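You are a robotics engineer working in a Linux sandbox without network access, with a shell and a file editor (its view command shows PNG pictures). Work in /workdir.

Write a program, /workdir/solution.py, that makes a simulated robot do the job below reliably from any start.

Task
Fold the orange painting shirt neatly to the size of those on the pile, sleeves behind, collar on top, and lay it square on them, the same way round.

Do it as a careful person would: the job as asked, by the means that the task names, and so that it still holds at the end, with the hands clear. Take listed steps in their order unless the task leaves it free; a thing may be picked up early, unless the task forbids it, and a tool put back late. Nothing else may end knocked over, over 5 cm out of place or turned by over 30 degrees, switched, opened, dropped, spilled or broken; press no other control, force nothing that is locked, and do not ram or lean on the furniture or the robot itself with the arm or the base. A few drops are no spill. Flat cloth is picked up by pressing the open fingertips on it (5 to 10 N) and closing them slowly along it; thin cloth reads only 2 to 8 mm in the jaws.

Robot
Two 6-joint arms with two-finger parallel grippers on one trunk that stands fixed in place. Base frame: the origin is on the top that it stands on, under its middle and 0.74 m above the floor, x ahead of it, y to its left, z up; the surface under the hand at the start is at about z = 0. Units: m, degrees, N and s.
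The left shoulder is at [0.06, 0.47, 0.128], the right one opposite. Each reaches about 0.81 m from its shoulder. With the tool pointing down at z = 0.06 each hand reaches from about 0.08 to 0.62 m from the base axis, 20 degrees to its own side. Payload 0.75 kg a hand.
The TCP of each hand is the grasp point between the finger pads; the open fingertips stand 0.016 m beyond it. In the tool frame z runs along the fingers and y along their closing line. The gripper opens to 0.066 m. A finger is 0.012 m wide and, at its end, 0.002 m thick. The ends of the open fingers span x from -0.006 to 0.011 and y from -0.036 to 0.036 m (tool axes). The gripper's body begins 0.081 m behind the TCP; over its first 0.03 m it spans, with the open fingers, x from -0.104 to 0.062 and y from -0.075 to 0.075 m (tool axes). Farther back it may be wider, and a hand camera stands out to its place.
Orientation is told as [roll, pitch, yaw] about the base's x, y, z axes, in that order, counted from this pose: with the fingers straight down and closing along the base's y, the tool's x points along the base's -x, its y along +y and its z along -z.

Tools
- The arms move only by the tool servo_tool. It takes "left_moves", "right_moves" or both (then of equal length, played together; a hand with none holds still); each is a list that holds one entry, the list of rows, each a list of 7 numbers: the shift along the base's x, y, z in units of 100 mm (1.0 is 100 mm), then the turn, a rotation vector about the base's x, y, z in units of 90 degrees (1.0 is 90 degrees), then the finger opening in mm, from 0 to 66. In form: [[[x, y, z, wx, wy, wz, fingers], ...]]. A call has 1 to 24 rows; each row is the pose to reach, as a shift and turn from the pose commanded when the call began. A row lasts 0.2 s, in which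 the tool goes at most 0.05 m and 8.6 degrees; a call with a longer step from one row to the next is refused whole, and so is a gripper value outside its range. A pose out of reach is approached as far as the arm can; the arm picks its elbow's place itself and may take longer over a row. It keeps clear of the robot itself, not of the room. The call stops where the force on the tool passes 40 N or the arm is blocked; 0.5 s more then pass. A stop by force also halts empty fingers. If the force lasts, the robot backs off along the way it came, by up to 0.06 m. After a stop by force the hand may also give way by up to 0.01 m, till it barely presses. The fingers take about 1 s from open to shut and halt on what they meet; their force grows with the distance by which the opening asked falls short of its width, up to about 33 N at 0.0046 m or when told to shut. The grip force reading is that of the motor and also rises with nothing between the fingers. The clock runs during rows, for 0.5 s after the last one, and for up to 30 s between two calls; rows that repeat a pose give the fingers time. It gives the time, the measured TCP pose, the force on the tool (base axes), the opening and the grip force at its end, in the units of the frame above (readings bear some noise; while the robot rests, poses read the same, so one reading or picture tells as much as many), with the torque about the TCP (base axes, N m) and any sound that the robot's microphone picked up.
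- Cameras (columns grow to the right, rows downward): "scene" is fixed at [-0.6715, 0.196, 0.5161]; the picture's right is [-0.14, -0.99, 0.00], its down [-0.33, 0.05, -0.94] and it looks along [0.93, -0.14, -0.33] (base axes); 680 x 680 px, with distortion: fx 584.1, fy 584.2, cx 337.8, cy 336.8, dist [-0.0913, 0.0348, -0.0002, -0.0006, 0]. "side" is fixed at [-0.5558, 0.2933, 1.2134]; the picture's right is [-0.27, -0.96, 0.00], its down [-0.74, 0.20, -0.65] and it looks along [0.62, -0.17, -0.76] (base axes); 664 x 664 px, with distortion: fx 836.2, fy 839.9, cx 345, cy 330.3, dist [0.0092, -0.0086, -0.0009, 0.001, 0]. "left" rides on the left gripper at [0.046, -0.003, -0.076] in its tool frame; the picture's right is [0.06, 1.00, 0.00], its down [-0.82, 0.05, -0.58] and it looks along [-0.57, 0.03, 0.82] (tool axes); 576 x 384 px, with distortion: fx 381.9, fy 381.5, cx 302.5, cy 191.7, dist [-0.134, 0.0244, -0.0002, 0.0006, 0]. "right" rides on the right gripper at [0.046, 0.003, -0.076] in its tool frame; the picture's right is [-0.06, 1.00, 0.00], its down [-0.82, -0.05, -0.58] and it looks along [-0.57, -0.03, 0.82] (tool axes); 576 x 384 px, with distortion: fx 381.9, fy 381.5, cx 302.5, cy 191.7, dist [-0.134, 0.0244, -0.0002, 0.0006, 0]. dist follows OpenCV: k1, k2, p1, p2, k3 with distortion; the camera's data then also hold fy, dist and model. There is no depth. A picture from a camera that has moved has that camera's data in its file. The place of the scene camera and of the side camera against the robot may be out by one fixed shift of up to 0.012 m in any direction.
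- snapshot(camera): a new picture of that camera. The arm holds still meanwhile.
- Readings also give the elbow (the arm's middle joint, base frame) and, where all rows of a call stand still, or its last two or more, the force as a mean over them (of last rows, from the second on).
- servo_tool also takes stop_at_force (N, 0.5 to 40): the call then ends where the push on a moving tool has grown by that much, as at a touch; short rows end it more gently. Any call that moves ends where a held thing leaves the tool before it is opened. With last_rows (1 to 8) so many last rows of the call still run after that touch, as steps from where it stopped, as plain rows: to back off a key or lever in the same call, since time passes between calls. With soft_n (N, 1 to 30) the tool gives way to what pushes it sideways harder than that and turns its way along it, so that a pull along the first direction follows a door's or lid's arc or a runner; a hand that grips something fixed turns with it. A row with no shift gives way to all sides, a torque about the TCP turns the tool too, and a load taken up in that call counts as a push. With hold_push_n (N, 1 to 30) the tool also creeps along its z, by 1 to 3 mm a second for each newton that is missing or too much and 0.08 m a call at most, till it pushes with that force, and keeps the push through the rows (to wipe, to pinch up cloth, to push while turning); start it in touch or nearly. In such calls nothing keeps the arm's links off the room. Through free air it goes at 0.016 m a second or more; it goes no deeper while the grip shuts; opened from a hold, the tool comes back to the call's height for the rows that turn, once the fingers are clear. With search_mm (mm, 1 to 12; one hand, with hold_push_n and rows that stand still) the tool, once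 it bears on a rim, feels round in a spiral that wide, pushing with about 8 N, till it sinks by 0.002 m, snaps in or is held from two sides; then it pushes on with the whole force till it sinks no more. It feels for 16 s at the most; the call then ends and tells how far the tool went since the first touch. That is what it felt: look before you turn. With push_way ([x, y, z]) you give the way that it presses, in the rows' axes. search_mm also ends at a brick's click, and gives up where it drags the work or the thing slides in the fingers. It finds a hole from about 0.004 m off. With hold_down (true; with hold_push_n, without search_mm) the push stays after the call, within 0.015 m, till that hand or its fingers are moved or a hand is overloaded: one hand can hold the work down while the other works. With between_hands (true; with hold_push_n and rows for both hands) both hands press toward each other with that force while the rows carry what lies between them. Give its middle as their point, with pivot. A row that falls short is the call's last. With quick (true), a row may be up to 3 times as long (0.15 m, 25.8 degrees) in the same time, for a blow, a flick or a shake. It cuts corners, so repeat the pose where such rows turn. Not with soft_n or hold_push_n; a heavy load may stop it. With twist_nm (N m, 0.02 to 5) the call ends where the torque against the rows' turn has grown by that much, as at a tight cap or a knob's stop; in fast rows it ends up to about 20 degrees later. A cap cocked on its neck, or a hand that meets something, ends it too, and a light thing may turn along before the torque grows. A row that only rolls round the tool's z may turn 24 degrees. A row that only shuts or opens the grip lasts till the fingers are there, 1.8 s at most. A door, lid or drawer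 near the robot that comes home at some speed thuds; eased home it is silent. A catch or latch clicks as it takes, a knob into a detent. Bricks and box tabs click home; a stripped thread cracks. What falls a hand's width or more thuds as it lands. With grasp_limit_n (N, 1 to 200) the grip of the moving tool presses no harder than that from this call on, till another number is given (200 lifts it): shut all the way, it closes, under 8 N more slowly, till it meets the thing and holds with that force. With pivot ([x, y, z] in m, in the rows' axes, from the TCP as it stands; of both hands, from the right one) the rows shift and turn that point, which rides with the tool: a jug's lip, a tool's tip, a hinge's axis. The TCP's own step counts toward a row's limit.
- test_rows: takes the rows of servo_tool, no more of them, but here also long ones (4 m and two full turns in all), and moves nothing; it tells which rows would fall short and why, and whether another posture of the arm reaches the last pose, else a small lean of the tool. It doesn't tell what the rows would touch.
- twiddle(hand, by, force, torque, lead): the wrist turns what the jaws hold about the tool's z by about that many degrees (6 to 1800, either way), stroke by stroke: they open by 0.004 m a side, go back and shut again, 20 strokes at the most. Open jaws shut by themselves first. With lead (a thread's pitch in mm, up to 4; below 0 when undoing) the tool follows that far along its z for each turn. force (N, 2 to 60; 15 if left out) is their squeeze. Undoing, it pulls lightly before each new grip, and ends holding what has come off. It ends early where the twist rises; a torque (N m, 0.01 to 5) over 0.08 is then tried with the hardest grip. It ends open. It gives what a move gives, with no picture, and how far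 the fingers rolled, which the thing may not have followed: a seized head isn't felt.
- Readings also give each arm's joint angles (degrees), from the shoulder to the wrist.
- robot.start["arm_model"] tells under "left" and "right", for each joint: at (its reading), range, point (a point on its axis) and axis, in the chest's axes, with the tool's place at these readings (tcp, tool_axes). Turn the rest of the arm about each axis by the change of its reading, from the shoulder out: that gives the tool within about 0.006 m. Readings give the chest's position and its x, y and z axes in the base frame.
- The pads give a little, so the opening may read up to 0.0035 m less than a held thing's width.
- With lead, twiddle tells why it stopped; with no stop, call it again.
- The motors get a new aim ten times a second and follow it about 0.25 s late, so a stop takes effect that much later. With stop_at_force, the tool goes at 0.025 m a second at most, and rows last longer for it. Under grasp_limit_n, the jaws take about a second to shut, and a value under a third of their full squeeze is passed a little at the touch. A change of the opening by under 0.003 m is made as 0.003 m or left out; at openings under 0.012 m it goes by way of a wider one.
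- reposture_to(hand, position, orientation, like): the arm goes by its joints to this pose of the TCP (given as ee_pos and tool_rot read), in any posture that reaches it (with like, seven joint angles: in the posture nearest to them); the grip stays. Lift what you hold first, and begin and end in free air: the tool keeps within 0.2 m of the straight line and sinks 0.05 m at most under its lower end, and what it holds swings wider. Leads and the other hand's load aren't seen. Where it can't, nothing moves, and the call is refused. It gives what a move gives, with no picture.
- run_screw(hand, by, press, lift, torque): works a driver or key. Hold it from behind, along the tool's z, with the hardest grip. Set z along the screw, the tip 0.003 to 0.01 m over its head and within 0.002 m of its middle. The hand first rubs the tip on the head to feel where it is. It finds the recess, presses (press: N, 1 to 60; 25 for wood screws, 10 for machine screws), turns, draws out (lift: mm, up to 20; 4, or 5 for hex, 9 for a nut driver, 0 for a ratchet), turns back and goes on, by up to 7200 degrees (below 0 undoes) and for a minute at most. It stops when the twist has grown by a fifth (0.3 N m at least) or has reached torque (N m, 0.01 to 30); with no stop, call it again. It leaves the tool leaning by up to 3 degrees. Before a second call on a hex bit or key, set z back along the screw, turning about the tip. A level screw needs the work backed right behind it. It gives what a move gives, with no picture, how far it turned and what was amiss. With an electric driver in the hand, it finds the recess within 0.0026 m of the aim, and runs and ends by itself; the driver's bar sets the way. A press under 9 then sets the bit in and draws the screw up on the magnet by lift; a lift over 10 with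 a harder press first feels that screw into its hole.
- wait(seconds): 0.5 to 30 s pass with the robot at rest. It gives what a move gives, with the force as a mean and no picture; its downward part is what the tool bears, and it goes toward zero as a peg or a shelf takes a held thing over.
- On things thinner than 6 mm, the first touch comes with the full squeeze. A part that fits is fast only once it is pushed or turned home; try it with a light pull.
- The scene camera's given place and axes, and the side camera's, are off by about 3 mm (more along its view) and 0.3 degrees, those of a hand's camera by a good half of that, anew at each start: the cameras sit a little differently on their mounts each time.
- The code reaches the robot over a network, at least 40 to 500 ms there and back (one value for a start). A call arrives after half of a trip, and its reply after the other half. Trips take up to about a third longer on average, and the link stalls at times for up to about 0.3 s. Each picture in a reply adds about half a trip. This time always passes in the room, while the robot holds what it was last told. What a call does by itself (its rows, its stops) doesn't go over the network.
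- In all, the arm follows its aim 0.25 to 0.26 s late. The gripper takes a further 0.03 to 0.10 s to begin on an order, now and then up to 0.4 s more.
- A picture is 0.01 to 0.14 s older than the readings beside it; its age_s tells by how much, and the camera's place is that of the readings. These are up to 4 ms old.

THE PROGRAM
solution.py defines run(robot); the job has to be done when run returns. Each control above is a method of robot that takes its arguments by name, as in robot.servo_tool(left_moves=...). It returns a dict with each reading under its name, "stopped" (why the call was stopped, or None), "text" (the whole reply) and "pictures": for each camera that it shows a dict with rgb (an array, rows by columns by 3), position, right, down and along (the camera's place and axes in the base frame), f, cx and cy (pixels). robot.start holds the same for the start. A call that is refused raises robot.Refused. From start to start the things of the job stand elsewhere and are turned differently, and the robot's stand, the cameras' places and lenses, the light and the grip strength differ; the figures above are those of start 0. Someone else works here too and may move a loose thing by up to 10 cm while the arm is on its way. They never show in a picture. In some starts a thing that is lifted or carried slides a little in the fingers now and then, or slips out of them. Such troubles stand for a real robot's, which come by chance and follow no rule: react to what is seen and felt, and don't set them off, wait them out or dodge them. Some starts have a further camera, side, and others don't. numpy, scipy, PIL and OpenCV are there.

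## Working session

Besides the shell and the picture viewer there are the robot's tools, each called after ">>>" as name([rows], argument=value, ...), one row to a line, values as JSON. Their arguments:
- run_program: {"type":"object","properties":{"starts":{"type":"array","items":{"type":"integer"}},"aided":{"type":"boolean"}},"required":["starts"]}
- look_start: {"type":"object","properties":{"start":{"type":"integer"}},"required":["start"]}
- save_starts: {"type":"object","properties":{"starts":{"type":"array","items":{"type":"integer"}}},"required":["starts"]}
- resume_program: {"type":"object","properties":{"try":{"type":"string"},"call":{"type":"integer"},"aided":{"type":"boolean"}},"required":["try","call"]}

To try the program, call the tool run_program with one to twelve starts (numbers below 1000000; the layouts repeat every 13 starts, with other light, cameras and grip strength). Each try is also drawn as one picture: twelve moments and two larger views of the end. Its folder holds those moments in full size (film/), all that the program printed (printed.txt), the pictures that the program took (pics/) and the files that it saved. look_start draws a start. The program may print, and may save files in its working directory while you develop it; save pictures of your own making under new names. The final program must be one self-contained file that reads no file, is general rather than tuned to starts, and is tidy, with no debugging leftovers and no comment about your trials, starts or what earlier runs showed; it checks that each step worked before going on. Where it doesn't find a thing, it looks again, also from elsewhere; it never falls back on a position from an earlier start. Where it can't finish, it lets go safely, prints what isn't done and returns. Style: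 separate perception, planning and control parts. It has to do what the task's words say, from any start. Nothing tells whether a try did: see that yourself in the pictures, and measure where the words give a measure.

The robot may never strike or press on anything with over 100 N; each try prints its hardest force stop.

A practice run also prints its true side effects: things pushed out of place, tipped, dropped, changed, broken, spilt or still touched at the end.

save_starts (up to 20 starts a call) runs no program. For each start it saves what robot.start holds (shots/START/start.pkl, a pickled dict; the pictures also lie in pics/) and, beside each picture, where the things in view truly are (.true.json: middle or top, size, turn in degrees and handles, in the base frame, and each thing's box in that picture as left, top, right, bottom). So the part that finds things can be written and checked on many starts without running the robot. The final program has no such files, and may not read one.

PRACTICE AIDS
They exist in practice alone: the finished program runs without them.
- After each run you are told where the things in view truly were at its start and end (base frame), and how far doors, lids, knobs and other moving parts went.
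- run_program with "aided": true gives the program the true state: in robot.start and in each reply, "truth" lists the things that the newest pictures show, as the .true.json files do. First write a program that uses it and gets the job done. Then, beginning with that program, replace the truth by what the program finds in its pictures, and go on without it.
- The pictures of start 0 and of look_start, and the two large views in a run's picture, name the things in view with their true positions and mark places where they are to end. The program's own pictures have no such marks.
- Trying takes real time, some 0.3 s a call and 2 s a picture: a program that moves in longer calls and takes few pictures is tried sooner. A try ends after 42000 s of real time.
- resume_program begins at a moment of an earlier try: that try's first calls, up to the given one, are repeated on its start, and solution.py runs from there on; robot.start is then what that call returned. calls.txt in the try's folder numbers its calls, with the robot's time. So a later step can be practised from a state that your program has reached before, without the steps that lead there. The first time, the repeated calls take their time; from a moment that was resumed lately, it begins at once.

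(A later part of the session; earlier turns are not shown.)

```bash
cd /workdir/runs; for k in 39 41 42 45 46 48 49 50; do echo == $k; awk '/^MOVE/{p=($2~/half|refo|carr/)} p&&/^MOVE|PINCH/' 020_start$k/log.txt | cut -c1-170; done
```

```text
== 39
MOVE half_fold 1.91 26 from [[0.199, 0.13, 0.0], [0.31, 0.147, 0.0]] to [[0.239, -0.04, 0.02], [0.346, -0.006, 0.02]] (7,)
#262 t=592.7 PINCH r [0.203  0.1325 0.0015] aim [0.199  0.1295 0.004 ] F [0.4, 1.8, 7.0] w 1.8 33.1 
#262 t=592.7 PINCH l [0.3111 0.1446 0.003 ] aim [0.3101 0.1467 0.004 ] F [-1.3, 0.5, 7.7] w 1.5 32.7 
MOVE carrying 2.18 29 from [[0.364, 0.033, 0.004], [0.215, 0.032, 0.004]] to [[0.255, -0.093, 0.064], [0.276, -0.241, 0.064]] (7,)
#275 t=624.8 PINCH l [0.3553 0.0276 0.009 ] aim [0.3639 0.0333 0.008 ] F [-3.2, 1.0, 7.8] w 7.2 26.8 
#275 t=624.8 PINCH r [0.2246 0.0312 0.0061] aim [0.2149 0.0323 0.008 ] F [1.9, 1.0, 7.6] w 6.8 10.7 
== 41
MOVE half_fold 1.98 26 from [[0.257, -0.137, 0.0], [0.146, -0.121, 0.0]] to [[0.275, 0.086, 0.02], [0.163, 0.089, 0.02]] (7,)
#138 t=307.1 PINCH r [ 0.2569 -0.1327  0.0037] aim [ 0.2571 -0.1365  0.004 ] F [0.3, 1.0, 9.2] w 0.0 18.9 
#138 t=307.1 PINCH l [ 0.1492 -0.1223  0.0036] aim [ 0.1459 -0.1214  0.004 ] F [-0.8, 0.6, 8.9] w 0.0 18.7 
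MOVE half_fold 2.2 26 from [[0.258, -0.142, 0.0], [0.146, -0.128, 0.0]] to [[0.272, 0.086, 0.02], [0.16, 0.087, 0.02]] (10,)
#146 t=324.5 PINCH r [ 0.2559 -0.1378  0.0038] aim [ 0.2575 -0.1416  0.004 ] F [-0.3, 1.5, 10.7] w 4.2 8.7 
#146 t=324.5 PINCH l [ 0.1485 -0.131   0.0031] aim [ 0.1461 -0.1283  0.004 ] F [-0.4, 1.2, 10.4] w 0.0 16.9 
MOVE half_fold 2.85 26 from [[0.257, -0.141, 0.0], [0.145, -0.136, 0.0]] to [[0.269, 0.082, 0.02], [0.158, 0.089, 0.02]] (13,)
#154 t=342.1 PINCH r [ 0.2539 -0.136   0.0039] aim [ 0.2567 -0.1411  0.004 ] F [-0.8, -0.1, 14.2] w 4.4 2.2 
#154 t=342.1 PINCH l [ 0.1476 -0.1397  0.0029] aim [ 0.1448 -0.1358  0.004 ] F [-0.1, 1.7, 13.1] w 2.1 23.8 
== 42
MOVE half_fold 2.89 25 from [[0.163, 0.132, 0.0], [0.275, 0.13, 0.0]] to [[0.168, -0.14, 0.02], [0.28, -0.134, 0.02]] (7,)
#140 t=324.5 PINCH r [0.1656 0.1333 0.003 ] aim [0.163  0.1323 0.004 ] F [0.4, 8.2, 7.9] w 2.2 21.6 
#140 t=324.5 PINCH l [0.2738 0.1276 0.0018] aim [0.2751 0.1304 0.004 ] F [-0.5, -1.1, 9.5] w 0.0 17.0 
MOVE half_fold 2.81 25 from [[0.167, 0.13, 0.0], [0.279, 0.135, 0.0]] to [[0.168, -0.135, 0.02], [0.28, -0.138, 0.02]] (10,)
#148 t=338.9 PINCH r [0.1701 0.1334 0.0041] aim [0.1668 0.1302 0.004 ] F [-0.8, 5.5, 10.3] w 0.0 17.8 
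#148 t=338.9 PINCH l [0.276  0.1279 0.0023] aim [0.2788 0.1346 0.004 ] F [-0.6, -1.4, 9.9] w 0.0 15.3 
MOVE half_fold 2.85 25 from [[0.167, 0.133, 0.0], [0.279, 0.138, 0.0]] to [[0.166, -0.133, 0.02], [0.278, -0.14, 0.02]] (13,)
#156 t=352.7 PINCH r [0.1699 0.1372 0.0037] aim [0.1671 0.1326 0.004 ] F [0.5, 5.1, 11.3] w 2.2 21.7 
#156 t=352.7 PINCH l [0.2769 0.1314 0.0024] aim [0.2792 0.1381 0.004 ] F [-1.5, -0.1, 11.2] w 1.9 22.0 
MOVE carrying 2.85 29 from [[0.297, -0.099, 0.004], [0.158, -0.102, 0.004]] to [[0.299, -0.218, 0.064], [0.363, -0.342, 0.064]] (7,)
#169 t=387.2 PINCH l [ 0.2874 -0.1089  0.0065] aim [ 0.2968 -0.0993  0.008 ] F [-1.1, -1.5, 10.7] w 8.9 21.8 
#169 t=387.2 PINCH r [ 0.1652 -0.0993  0.0052] aim [ 0.1579 -0.1021  0.008 ] F [2.3, -1.7, 9.7] w 7.4 15.0 
== 45
MOVE half_fold 2.44 26 from [[0.256, -0.122, 0.0], [0.144, -0.124, 0.0]] to [[0.251, 0.102, 0.02], [0.139, 0.1, 0.02]] (7,)
#184 t=424.1 PINCH r [ 0.2542 -0.1197  0.0004] aim [ 0.256  -0.1218  0.004 ] F [0.5, 1.2, 9.7] w 2.2 20.4 
#184 t=424.1 PINCH l [ 0.1464 -0.1245  0.0021] aim [ 0.144  -0.1242  0.004 ] F [-0.1, 4.3, 5.1] w 3.5 21.1 
MOVE carrying 1.19 29 from [[0.123, 0.051, 0.004], [0.26, 0.049, 0.004]] to [[0.194, 0.19, 0.063], [0.187, 0.327, 0.063]] (7,)
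#197 t=457.9 PINCH r [0.1366 0.0515 0.0071] aim [0.123  0.0509 0.008 ] F [3.7, 1.1, 8.8] w 8.5 21.2 
#197 t=457.9 PINCH l [0.2507 0.0473 0.0065] aim [0.26   0.0485 0.008 ] F [-3.2, -0.3, 11.1] w 7.5 15.6 
MOVE carrying 5.63 32 from [[0.182, 0.203, 0.043], [0.188, 0.34, 0.043]] to [[0.123, 0.051, 0.024], [0.26, 0.049, 0.024]] (7,)
#206 t=482.2 PINCH r [0.1883 0.2062 0.0491] aim [0.1824 0.2031 0.0469] F [-0.5, -3.6, 5.4] w 3.2 20.9 
#206 t=482.2 PINCH l [0.1824 0.3347 0.0468] aim [0.1877 0.34   0.0469] F [0.1, -6.9, 8.4] w 5.5 21.1 
== 46
MOVE half_fold 2.97 26 from [[0.18, 0.126, 0.0], [0.292, 0.129, 0.0]] to [[0.193, -0.073, 0.02], [0.305, -0.06, 0.02]] (7,)
#214 t=565.8 PINCH r [ 0.1847  0.1288 -0.0017] aim [0.1798 0.126  0.004 ] F [-0.7, 2.2, 8.1] w 2.0 24.9 
#214 t=565.8 PINCH l [0.2909 0.1288 0.0012] aim [0.2919 0.1286 0.004 ] F [0.7, -2.8, 7.9] w 2.6 4.0 
== 48
MOVE half_fold 3.15 26 from [[0.175, 0.122, 0.0], [0.287, 0.117, 0.0]] to [[0.181, -0.124, 0.02], [0.292, -0.113, 0.02]] (7,)
#128 t=254.5 PINCH r [0.1784 0.1243 0.0025] aim [0.1748 0.1222 0.004 ] F [-0.4, -2.5, 8.3] w 1.9 29.0 
#128 t=254.5 PINCH l [0.2871 0.1151 0.0024] aim [0.2869 0.1169 0.004 ] F [1.2, -1.9, 7.5] w 2.1 28.8 
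MOVE refolding 3.19 23 from [[0.299, -0.139, 0.0], [0.187, -0.129, 0.0]] to [[0.248, -0.148, 0.02], [0.142, -0.113, 0.02]] (7,)
#141 t=281.5 PINCH r [ 0.2996 -0.136   0.0014] aim [ 0.2991 -0.1388  0.004 ] F [0.3, -1.4, 13.3] w 0.0 20.8 
#141 t=281.5 PINCH l [ 0.1897 -0.1297  0.0034] aim [ 0.1873 -0.129   0.004 ] F [-0.4, -5.0, 10.2] w 3.4 28.8 
== 49
MOVE half_fold 1.57 26 from [[0.142, 0.111, 0.0], [0.254, 0.123, 0.0]] to [[0.164, -0.072, 0.02], [0.275, -0.058, 0.02]] (7,)
#228 t=433.4 PINCH r [0.1403 0.1131 0.0038] aim [0.1422 0.1111 0.004 ] F [0.6, -1.0, 8.8] w 2.7 32.8 
#228 t=433.4 PINCH l [0.2528 0.1201 0.0046] aim [0.2536 0.1232 0.004 ] F [0.0, 0.2, 8.1] w 0.0 25.7 
MOVE half_fold 1.3 27 from [[0.143, 0.107, 0.0], [0.255, 0.121, 0.0]] to [[0.161, -0.068, 0.02], [0.273, -0.06, 0.02]] (10,)
#236 t=454.4 PINCH r [0.1469 0.1075 0.0044] aim [0.1435 0.1065 0.004 ] F [-0.6, 1.4, 10.0] w 5.1 4.7 
#236 t=454.4 PINCH l [0.254  0.1179 0.0043] aim [0.2546 0.1208 0.004 ] F [1.3, -1.6, 11.2] w 2.4 32.7 
MOVE refolding 3.22 22 from [[0.278, -0.063, 0.0], [0.168, -0.082, 0.0]] to [[0.307, -0.06, 0.02], [0.201, -0.095, 0.02]] (7,)
#249 t=488.9 PINCH l [ 0.2806 -0.0647  0.0066] aim [ 0.2784 -0.0628  0.004 ] F [1.9, -1.0, 7.1] w 3.0 16.2 
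#249 t=488.9 PINCH r [ 0.1662 -0.0787  0.0032] aim [ 0.168  -0.0821  0.004 ] F [-0.8, 1.5, 8.6] w 3.6 32.6 
== 50
MOVE half_fold 2.71 26 from [[0.271, -0.127, 0.0], [0.159, -0.118, 0.0]] to [[0.284, 0.036, 0.02], [0.172, 0.045, 0.02]] (7,)
#152 t=371.1 PINCH r [ 0.2677 -0.1235  0.0017] aim [ 0.2706 -0.1273  0.004 ] F [0.4, 3.7, 8.7] w 3.7 4.1 
#152 t=371.1 PINCH l [ 0.1587 -0.1227  0.0008] aim [ 0.159  -0.1184  0.004 ] F [-1.0, 0.2, 8.4] w 1.6 27.4 
MOVE carrying 2.96 27 from [[0.156, 0.003, 0.004], [0.29, -0.013, 0.004]] to [[0.095, 0.153, 0.063], [0.124, 0.285, 0.063]] (7,)
#165 t=402.4 PINCH r [0.1615 0.0026 0.0043] aim [0.1557 0.0032 0.008 ] F [0.4, 0.0, 9.2] w 4.6 27.0 
#165 t=402.4 PINCH l [ 0.283  -0.0189  0.0053] aim [ 0.2897 -0.0131  0.008 ] F [-2.2, 0.3, 8.7] w 7.8 20.8 
MOVE carrying 6.14 32 from [[0.097, 0.163, 0.043], [0.115, 0.296, 0.043]] to [[0.156, 0.003, 0.024], [0.29, -0.013, 0.024]] (7,)
#174 t=426.6 PINCH r [0.097  0.1659 0.0446] aim [0.0969 0.1627 0.0466] F [0.8, 2.9, 12.3] w 4.3 27.4 
#174 t=426.6 PINCH l [0.1115 0.2924 0.0441] aim [0.1151 0.2964 0.0466] F [-1.6, -4.1, 10.5] w 9.2 25.8 
```

```bash
cd /workdir && ls && ls dev src && wc -l src/* && cat src/00_geometry.py src/10_seeing.py
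```

```text
__pycache__
dev
pics
runs
shots
solution.py
src
start0
v
dev:
base0.py
build.sh
cal1.pkl
cal1.py
cal2.py
e1.py
ed.py
fake.py
fakeall.sh
fsum.sh
geo.py
hooks.py
ld.py
lib.py
mont.py
p_.py
pick.py
pin.py
py
rs.sh
sag.py
seq.py
sum.sh
t_body.py
t_reach.py
t_spots.py
tr.sh
x1.py
x2.py
x3.py
x4.py
x5.py
x6.py
x7.py
x_common.py

src:
00_geometry.py
10_seeing.py
12_bench.py
14_shirt.py
20_reach.py
25_moves.py
27_folds.py
30_control.py
40_job.py
  206 src/00_geometry.py
  174 src/10_seeing.py
  124 src/12_bench.py
  296 src/14_shirt.py
  247 src/20_reach.py
  278 src/25_moves.py
  118 src/27_folds.py
  189 src/30_control.py
  236 src/40_job.py
 1868 total
"""Spread out a crumpled T-shirt, fold it like those on the pile and lay it on them."""
import contextlib
import copy
import itertools

import cv2
import numpy as np
from scipy import ndimage
from scipy.optimize import least_squares
from scipy.spatial import cKDTree
from scipy.spatial.transform import Rotation

# ======================================================================================
# Geometry: the arms and the cameras (metres and radians, base frame)
# ======================================================================================

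HANDS = ("left", "right")
OTHER = {"left": "right", "right": "left"}
SIDE = {"left": 1.0, "right": -1.0}
SHOULDER = {hand: np.array([0.06, 0.47 * SIDE[hand], 0.1279]) for hand in HANDS}
UPPER_ARM, FOREARM, TOOL_LENGTH = 0.30594, 0.3, 0.1998
ELBOW_CRANK = np.radians(11.31)
# The wrist is kept bent one way, so that no path crosses its singular, straight posture.
JOINT_MIN = np.radians([-60, -98, 22, -160, 12, -167])
JOINT_MAX = np.radians([150, 67, 168, 160, 121, 167])
TOOL_DOWN = np.diag([-1.0, 1.0, -1.0])
FINGERTIP = 0.016
MAST_FOOT, ARM_FOOT = 0.052, 0.108
# Balls (x, y, z, radius in the tool frame) that cover the gripper.
GRIPPER_BALLS = np.array([
    [0, 0, -0.01, 0.015], [0, 0, -0.05, 0.03], [0, 0.05, -0.097, 0.028], [0, -0.05, -0.097, 0.028],
    [-0.078, 0, -0.11, 0.038], [0.044, 0, -0.088, 0.022], [0, 0, -0.14, 0.042], [0, 0, -0.2, 0.042]])
BALL_RADII = np.r_[GRIPPER_BALLS[:, 3], 0.035, 0.035, 0.035, 0.05]
OPEN_HAND_RADII = np.r_[0.042, 0.055, BALL_RADII[2:]]
UP = np.array([0.0, 0.0, 1.0])


class Trouble(Exception):
    """A step could not be done."""


def norm(v):
    return np.linalg.norm(v, axis=-1)


def unit(v):
    return v / np.maximum(norm(v), 1e-9)[..., None]


def heading(angle):
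    return np.stack([np.cos(angle), np.sin(angle)], -1)


def bearing(v):
    return np.arctan2(v[..., 1], v[..., 0])


def across(v):
    """The plane vector turned a quarter to the left."""
    return np.stack([-v[..., 1], v[..., 0]], -1)


def wrap(angle, period=2 * np.pi):
    return (angle + period / 2) % period - period / 2


def at_height(xy, z):
    x, y, z = np.broadcast_arrays(np.asarray(xy)[..., 0], np.asarray(xy)[..., 1], z)
    return np.stack([x, y, z], -1).astype(float)


class Frame:
    """A place and a heading on the table, or an array of such."""

    def __init__(self, origin, angle):
        self.origin, self.angle = np.asarray(origin, float), np.asarray(angle, float)
        self.ahead = heading(self.angle)

    def turned(self, local):
        local = np.asarray(local, float)
        return local[..., :1] * self.ahead + local[..., 1:] * across(self.ahead)

    def to_table(self, local):
        return self.origin + self.turned(local)

    def to_local(self, xy):
        x, y = np.moveaxis(xy - self.origin, -1, 0)
        cos, sin = np.moveaxis(self.ahead, -1, 0)
        return np.stack([x * cos + y * sin, y * cos - x * sin], -1)

    def beyond(self, xy):
        """How far points lie ahead of the line that runs across the heading."""
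        return self.to_local(xy)[..., 0]

    def mirror(self, xy):
        return xy - 2 * self.beyond(xy)[..., None] * self.ahead


def turn(axis, angle):
    """Rotation matrices about a coordinate axis (0, 1 or 2)."""
    angle = np.asarray(angle, float)
    i, j = (axis + 1) % 3, (axis + 2) % 3
    matrix = np.zeros(angle.shape + (3, 3))
    matrix[..., axis, axis] = 1
    matrix[..., i, i] = matrix[..., j, j] = np.cos(angle)
    matrix[..., j, i] = np.sin(angle)
    matrix[..., i, j] = -np.sin(angle)
    return matrix


def turn_between(start, end):
    return Rotation.from_matrix(end @ np.swapaxes(start, -1, -2)).as_rotvec()


def arm_chain(hand, q):
    """Elbow, TCP and tool axes at the joint angles q."""
    sense = -SIDE[hand]
    swing = turn(2, sense * q[..., 0])
    elbow = SHOULDER[hand] + UPPER_ARM * (swing @ turn(1, q[..., 1] + ELBOW_CRANK))[..., 2]
    forearm = swing @ turn(1, q[..., 1] + q[..., 2])
    axes = forearm @ turn(2, sense * q[..., 3]) @ turn(1, q[..., 4]) @ turn(2, sense * q[..., 5])
    return elbow, elbow + FOREARM * forearm[..., 2] + TOOL_LENGTH * axes[..., 2], axes


def tool_pose(hand, q):
    return arm_chain(hand, q)[1:]


def joints_for(hand, tcp, axes):
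    """Joint angles for tool poses, and whether the arm can take them."""
    sense = -SIDE[hand]
    wrist = tcp - TOOL_LENGTH * axes[..., 2] - SHOULDER[hand]
    span = np.maximum(norm(wrist), 1e-3)
    bend = np.arccos(np.clip((span ** 2 - UPPER_ARM ** 2 - FOREARM ** 2) / (2 * UPPER_ARM * FOREARM), -1, 1))
    rise = np.arccos(np.clip((span ** 2 + UPPER_ARM ** 2 - FOREARM ** 2) / (2 * UPPER_ARM * span), -1, 1))
    upper = np.arctan2(norm(wrist[..., :2]), wrist[..., 2]) - rise
    swing = bearing(wrist)
    rest = np.swapaxes(turn(2, swing) @ turn(1, upper + bend), -1, -2) @ axes
    q = np.stack([sense * swing, upper - ELBOW_CRANK, bend + ELBOW_CRANK,
                  sense * np.arctan2(rest[..., 1, 2], rest[..., 0, 2]),
                  np.arccos(np.clip(rest[..., 2, 2], -1, 1)),
                  sense * np.arctan2(rest[..., 2, 1], -rest[..., 2, 0])], -1)
    return q, np.all((q > JOINT_MIN) & (q < JOINT_MAX), -1)


def tool_axes(yaw, lean):
    """Fingers that close level, across the heading yaw, and point down, tilted toward it by lean."""
    return turn(2, yaw) @ turn(1, np.pi - np.asarray(lean))


def arm_balls(hand, q):
    """Centres of the balls that cover the gripper and the forearm."""
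    elbow, tcp, axes = arm_chain(hand, q)
    gripper = tcp[..., None, :] + GRIPPER_BALLS[:, :3] @ np.swapaxes(axes, -1, -2)
    wrist = gripper[..., -1:, :]
    forearm = wrist + (elbow[..., None, :] - wrist) * np.array([0.22, 0.45, 0.7, 1.0])[:, None]
    return np.concatenate([gripper, forearm], -2)


def gap_between_arms(left_q, right_q):
    left, right = arm_balls("left", left_q), arm_balls("right", right_q)
    gaps = norm(left[..., :, None, :] - right[..., None, :, :]) - OPEN_HAND_RADII[:, None] - OPEN_HAND_RADII
    return gaps.min((-1, -2))


class View:
    """A picture with the place and the lens of its camera."""

    def __init__(self, picture):
        self.rgb = np.ascontiguousarray(picture["rgb"], np.uint8)
        self.position = np.asarray(picture["position"], float)
        self.axes = np.column_stack([picture["right"], picture["down"], picture["along"]])
        self.focal = np.array([picture["f"], picture.get("fy", picture["f"])])
        self.centre = np.array([picture["cx"], picture["cy"]])
        self.distortion = np.asarray(picture.get("dist", np.zeros(5)), float)
        self.hand = self.joints = self.mount = None

    def ride_on(self, hand, joints):
        """Tie the camera to a hand whose joints read so."""
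        tcp, axes = tool_pose(hand, joints)
        self.hand, self.joints = hand, joints
        self.mount = axes.T @ (self.position - tcp), axes.T @ self.axes

    def correct(self, errors):
        """Move the camera to where it is with these errors of six joints and of its mount's turn."""
        tcp, axes = tool_pose(self.hand, self.joints + errors[:6])
        self.position = tcp + axes @ self.mount[0]
        self.axes = axes @ cv2.Rodrigues(errors[6:9].copy())[0] @ self.mount[1]

    def project(self, points):
        local = (points - self.position) @ self.axes
        depth = np.maximum(local[..., 2], 1e-3)
        x, y = local[..., 0] / depth, local[..., 1] / depth
        k1, k2, p1, p2, k3 = self.distortion
        r2 = x * x + y * y
        gain = 1 + r2 * (k1 + r2 * (k2 + r2 * k3))
        bent = np.stack([x * gain + 2 * p1 * x * y + p2 * (r2 + 2 * x * x),
                         y * gain + 2 * p2 * x * y + p1 * (r2 + 2 * y * y)], -1)
        return np.where((r2 < 1.6)[..., None], bent * self.focal + self.centre, -1e4)

    def sample(self, points, image=None):
        """The picture (or an image of its size) at a grid of points; black where they are out of view."""
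        pixels = self.project(points).astype(np.float32)
        return cv2.remap(self.rgb if image is None else image, pixels, None, cv2.INTER_LINEAR)


# ======================================================================================
# Perception: colours, the map of the table and the calibration of the arms
# ======================================================================================

CELL = 0.002
MAP_ORIGIN = np.array([-0.26, -0.66])
MAP_SHAPE = (490, 660)
MAP_XY = MAP_ORIGIN + CELL * np.stack(np.indices(MAP_SHAPE), -1)


def to_cells(xy):
    return (np.asarray(xy)[..., :2] - MAP_ORIGIN) / CELL


def read_map(layer, xy):
    cells = to_cells(xy)
    return ndimage.map_coordinates(layer, cells.reshape(-1, 2).T, order=1, mode="nearest").reshape(cells.shape[:-1])


def polygon_mask(polygon):
    mask = np.zeros(MAP_SHAPE, np.uint8)
    cv2.fillPoly(mask, [np.rint(to_cells(polygon)[:, ::-1] * 8).astype(np.int32)], 1, shift=3)
    return mask > 0


def depth_inside(mask):
    """How far each cell lies inside the mask; below zero outside it."""
    inside = cv2.distanceTransform(mask.astype(np.uint8), cv2.DIST_L2, 5)
    outside = cv2.distanceTransform((~mask).astype(np.uint8), cv2.DIST_L2, 5)
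    return CELL * np.where(mask, inside - 0.5, 0.5 - outside)


def disc(radius):
    return cv2.getStructuringElement(cv2.MORPH_ELLIPSE, (2 * radius + 1, 2 * radius + 1))


def morph(mask, operation, radius):
    return cv2.morphologyEx(mask.astype(np.uint8), operation, disc(radius)) > 0


def blobs(mask, least):
    """The connected parts of a mask that have at least so many cells, the largest first."""
    _, labels, stats, _ = cv2.connectedComponentsWithStats(mask.astype(np.uint8))
    sizes = stats[1:, cv2.CC_STAT_AREA]
    return [labels == i + 1 for i in np.argsort(-sizes) if sizes[i] >= least]


def outline(mask):
    contours, _ = cv2.findContours(mask.astype(np.uint8), cv2.RETR_EXTERNAL, cv2.CHAIN_APPROX_NONE)
    return MAP_ORIGIN + CELL * max(contours, key=len)[:, 0, ::-1]


def hull(points):
    """The convex hull, counter-clockwise."""
    return cv2.convexHull(np.float32(points))[:, 0].astype(float)


def box(low, high):
    return np.array([[low[0], low[1]], [high[0], low[1]], [high[0], high[1]], [low[0], high[1]]])


def lattice(low, high, step):
    return np.stack(np.meshgrid(*[np.arange(a, b + step / 2, step) for a, b in zip(low, high)], indexing="ij"), -1)


def around(polygon, step):
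    """Points all round a polygon, at most step apart."""
    return np.concatenate([np.linspace(a, b, int(np.ceil(norm(b - a) / step)), endpoint=False)
                           for a, b in zip(polygon, np.roll(polygon, -1, 0))])


def is_orange(rgb):
    hue, saturation, value = cv2.split(cv2.cvtColor(rgb, cv2.COLOR_RGB2HSV))
    return ((hue < 14) | (hue > 176)) & (saturation > 88) & (value > 42)


def is_blue(rgb):
    red, green, blue = cv2.split(rgb.astype(np.float32))
    return (blue > 1.36 * green + 6) & (blue > 1.15 * red) & (blue > 70)


def clear_of_fingers(view):
    """Where the picture is not covered by the open fingers of its own hand (255), with a rim of zeros."""
    mask = np.zeros(view.rgb.shape[:2], np.uint8)
    mask[3:-3, 3:-3] = 255
    if view.hand:
        for finger in ([(0, 124), (184, 85), (190, 130), (92, 384), (0, 384)],
                       [(576, 145), (428, 100), (417, 144), (494, 384), (576, 384)]):
            corners = np.array(finger)
            if view.hand == "right":
                corners[:, 0] = 606 - corners[:, 0]
                corners[corners[:, 0] == 30] += (-30, 9)
            cv2.fillPoly(mask, [corners.astype(np.int32)], 0)
    return mask


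def find_flower(view, height, near=None):
    """The middle of the largest whole flower print on the plane at that height, or None."""
    rgb = view.sample(at_height(MAP_XY, height))
    for petals in blobs(is_blue(rgb), 300):
        heart = ndimage.binary_fill_holes(petals) & ~petals
        warmth = np.clip(rgb[..., 0].astype(float) - rgb[..., 2], 0, None)[heart]
        if petals.sum() > 3500 or (warmth > 40).sum() < 12:
            continue
        middle = np.average(MAP_XY[heart], axis=0, weights=warmth)
        if norm(middle - MAP_XY[petals].mean(0)) < 0.012 and (near is None or norm(middle - near) < 0.16):
            return middle
    return None


def print_marks(views, flower):
    """Three marks on the pile's print, and their pixels in each hand view that shows it."""
    half, step = 85, 0.001
    offsets = step * (np.stack(np.indices((2 * half + 1, 2 * half + 1))[::-1], -1) - half)
    patches = []
    for view in views:
        middle = find_flower(view, flower[2], flower[:2])
        if middle is not None:
            points = at_height(middle + offsets, flower[2])
            shade = cv2.GaussianBlur(np.log(view.sample(points)[..., 1].astype(np.float32) + 5), (0, 0), 1.5)
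            clear = (view.sample(points, clear_of_fingers(view)) == 255).astype(np.uint8)
            patches.append((unit(view.position - flower)[2] + clear[30:-30, 30:-30].mean(), view, middle, shade, clear))
    marks = np.array([[0, 0], [45, 0], [0, 45]])
    sightings = []
    if patches:
        template = max(patches, key=lambda patch: patch[0])[3][half - 44:half + 45, half - 44:half + 45].copy()
    for _, view, middle, shade, clear in patches:
        warp = np.float32([[1, 0, half - 44], [0, 1, half - 44]])
        try:
            match, warp = cv2.findTransformECC(template, shade, warp, cv2.MOTION_AFFINE, (3, 60, 1e-5), clear, 3)
        except cv2.error:
            continue
        if match > 0.9:
            found = (marks + 44) @ warp[:, :2].T + warp[:, 2] - half
            sightings.append((view, view.project(at_height(middle + step * found, flower[2]))))
    return at_height(step * marks, 0), sightings


def fit_joint_errors(views, flower):
    """The errors of the joint readings that make all views of the pile's print agree.

    Gives the errors by hand, the print's place, and the views that agree with it.
    """
    spread = np.radians([1.0, 0.8, 0.6, 2.5, 2.0, 3.0, 0.15, 0.15, 0.15])
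    values = np.zeros(27)

    def errors_of(values):
        return {"left": values[:9] * spread, "right": values[9:18] * spread}

    def misses(values):
        errors, shifts = errors_of(values), values[18:].reshape(3, 3)
        points = flower + 0.05 * shifts[0] + marks + 0.004 * shifts * [[0], [1], [1]]
        for view, _ in sightings:
            view.correct(errors[view.hand])
        return np.array([view.project(points) - pixels for view, pixels in sightings])

    def residuals(values):
        miss = misses(values)
        return np.r_[miss[:, 0].ravel() / 0.6, (miss[:, 1:] - miss[:, :1]).ravel() / 0.5, values]

    for _ in range(2):
        marks, sightings = print_marks(views, flower)
        if len(sightings) < 4:
            return errors_of(values), flower, []
        values[18:] = 0
        values = least_squares(residuals, values, max_nfev=6).x
        values = least_squares(residuals, values, loss="cauchy", f_scale=3, max_nfev=25).x
        agreeing = [view for (view, _), miss in zip(sightings, misses(values)) if norm(miss[0]) < 2.5]
        flower = flower + 0.05 * values[18:21]
        for view in views:
            view.correct(errors_of(values)[view.hand])
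    return errors_of(values), flower, agreeing
```

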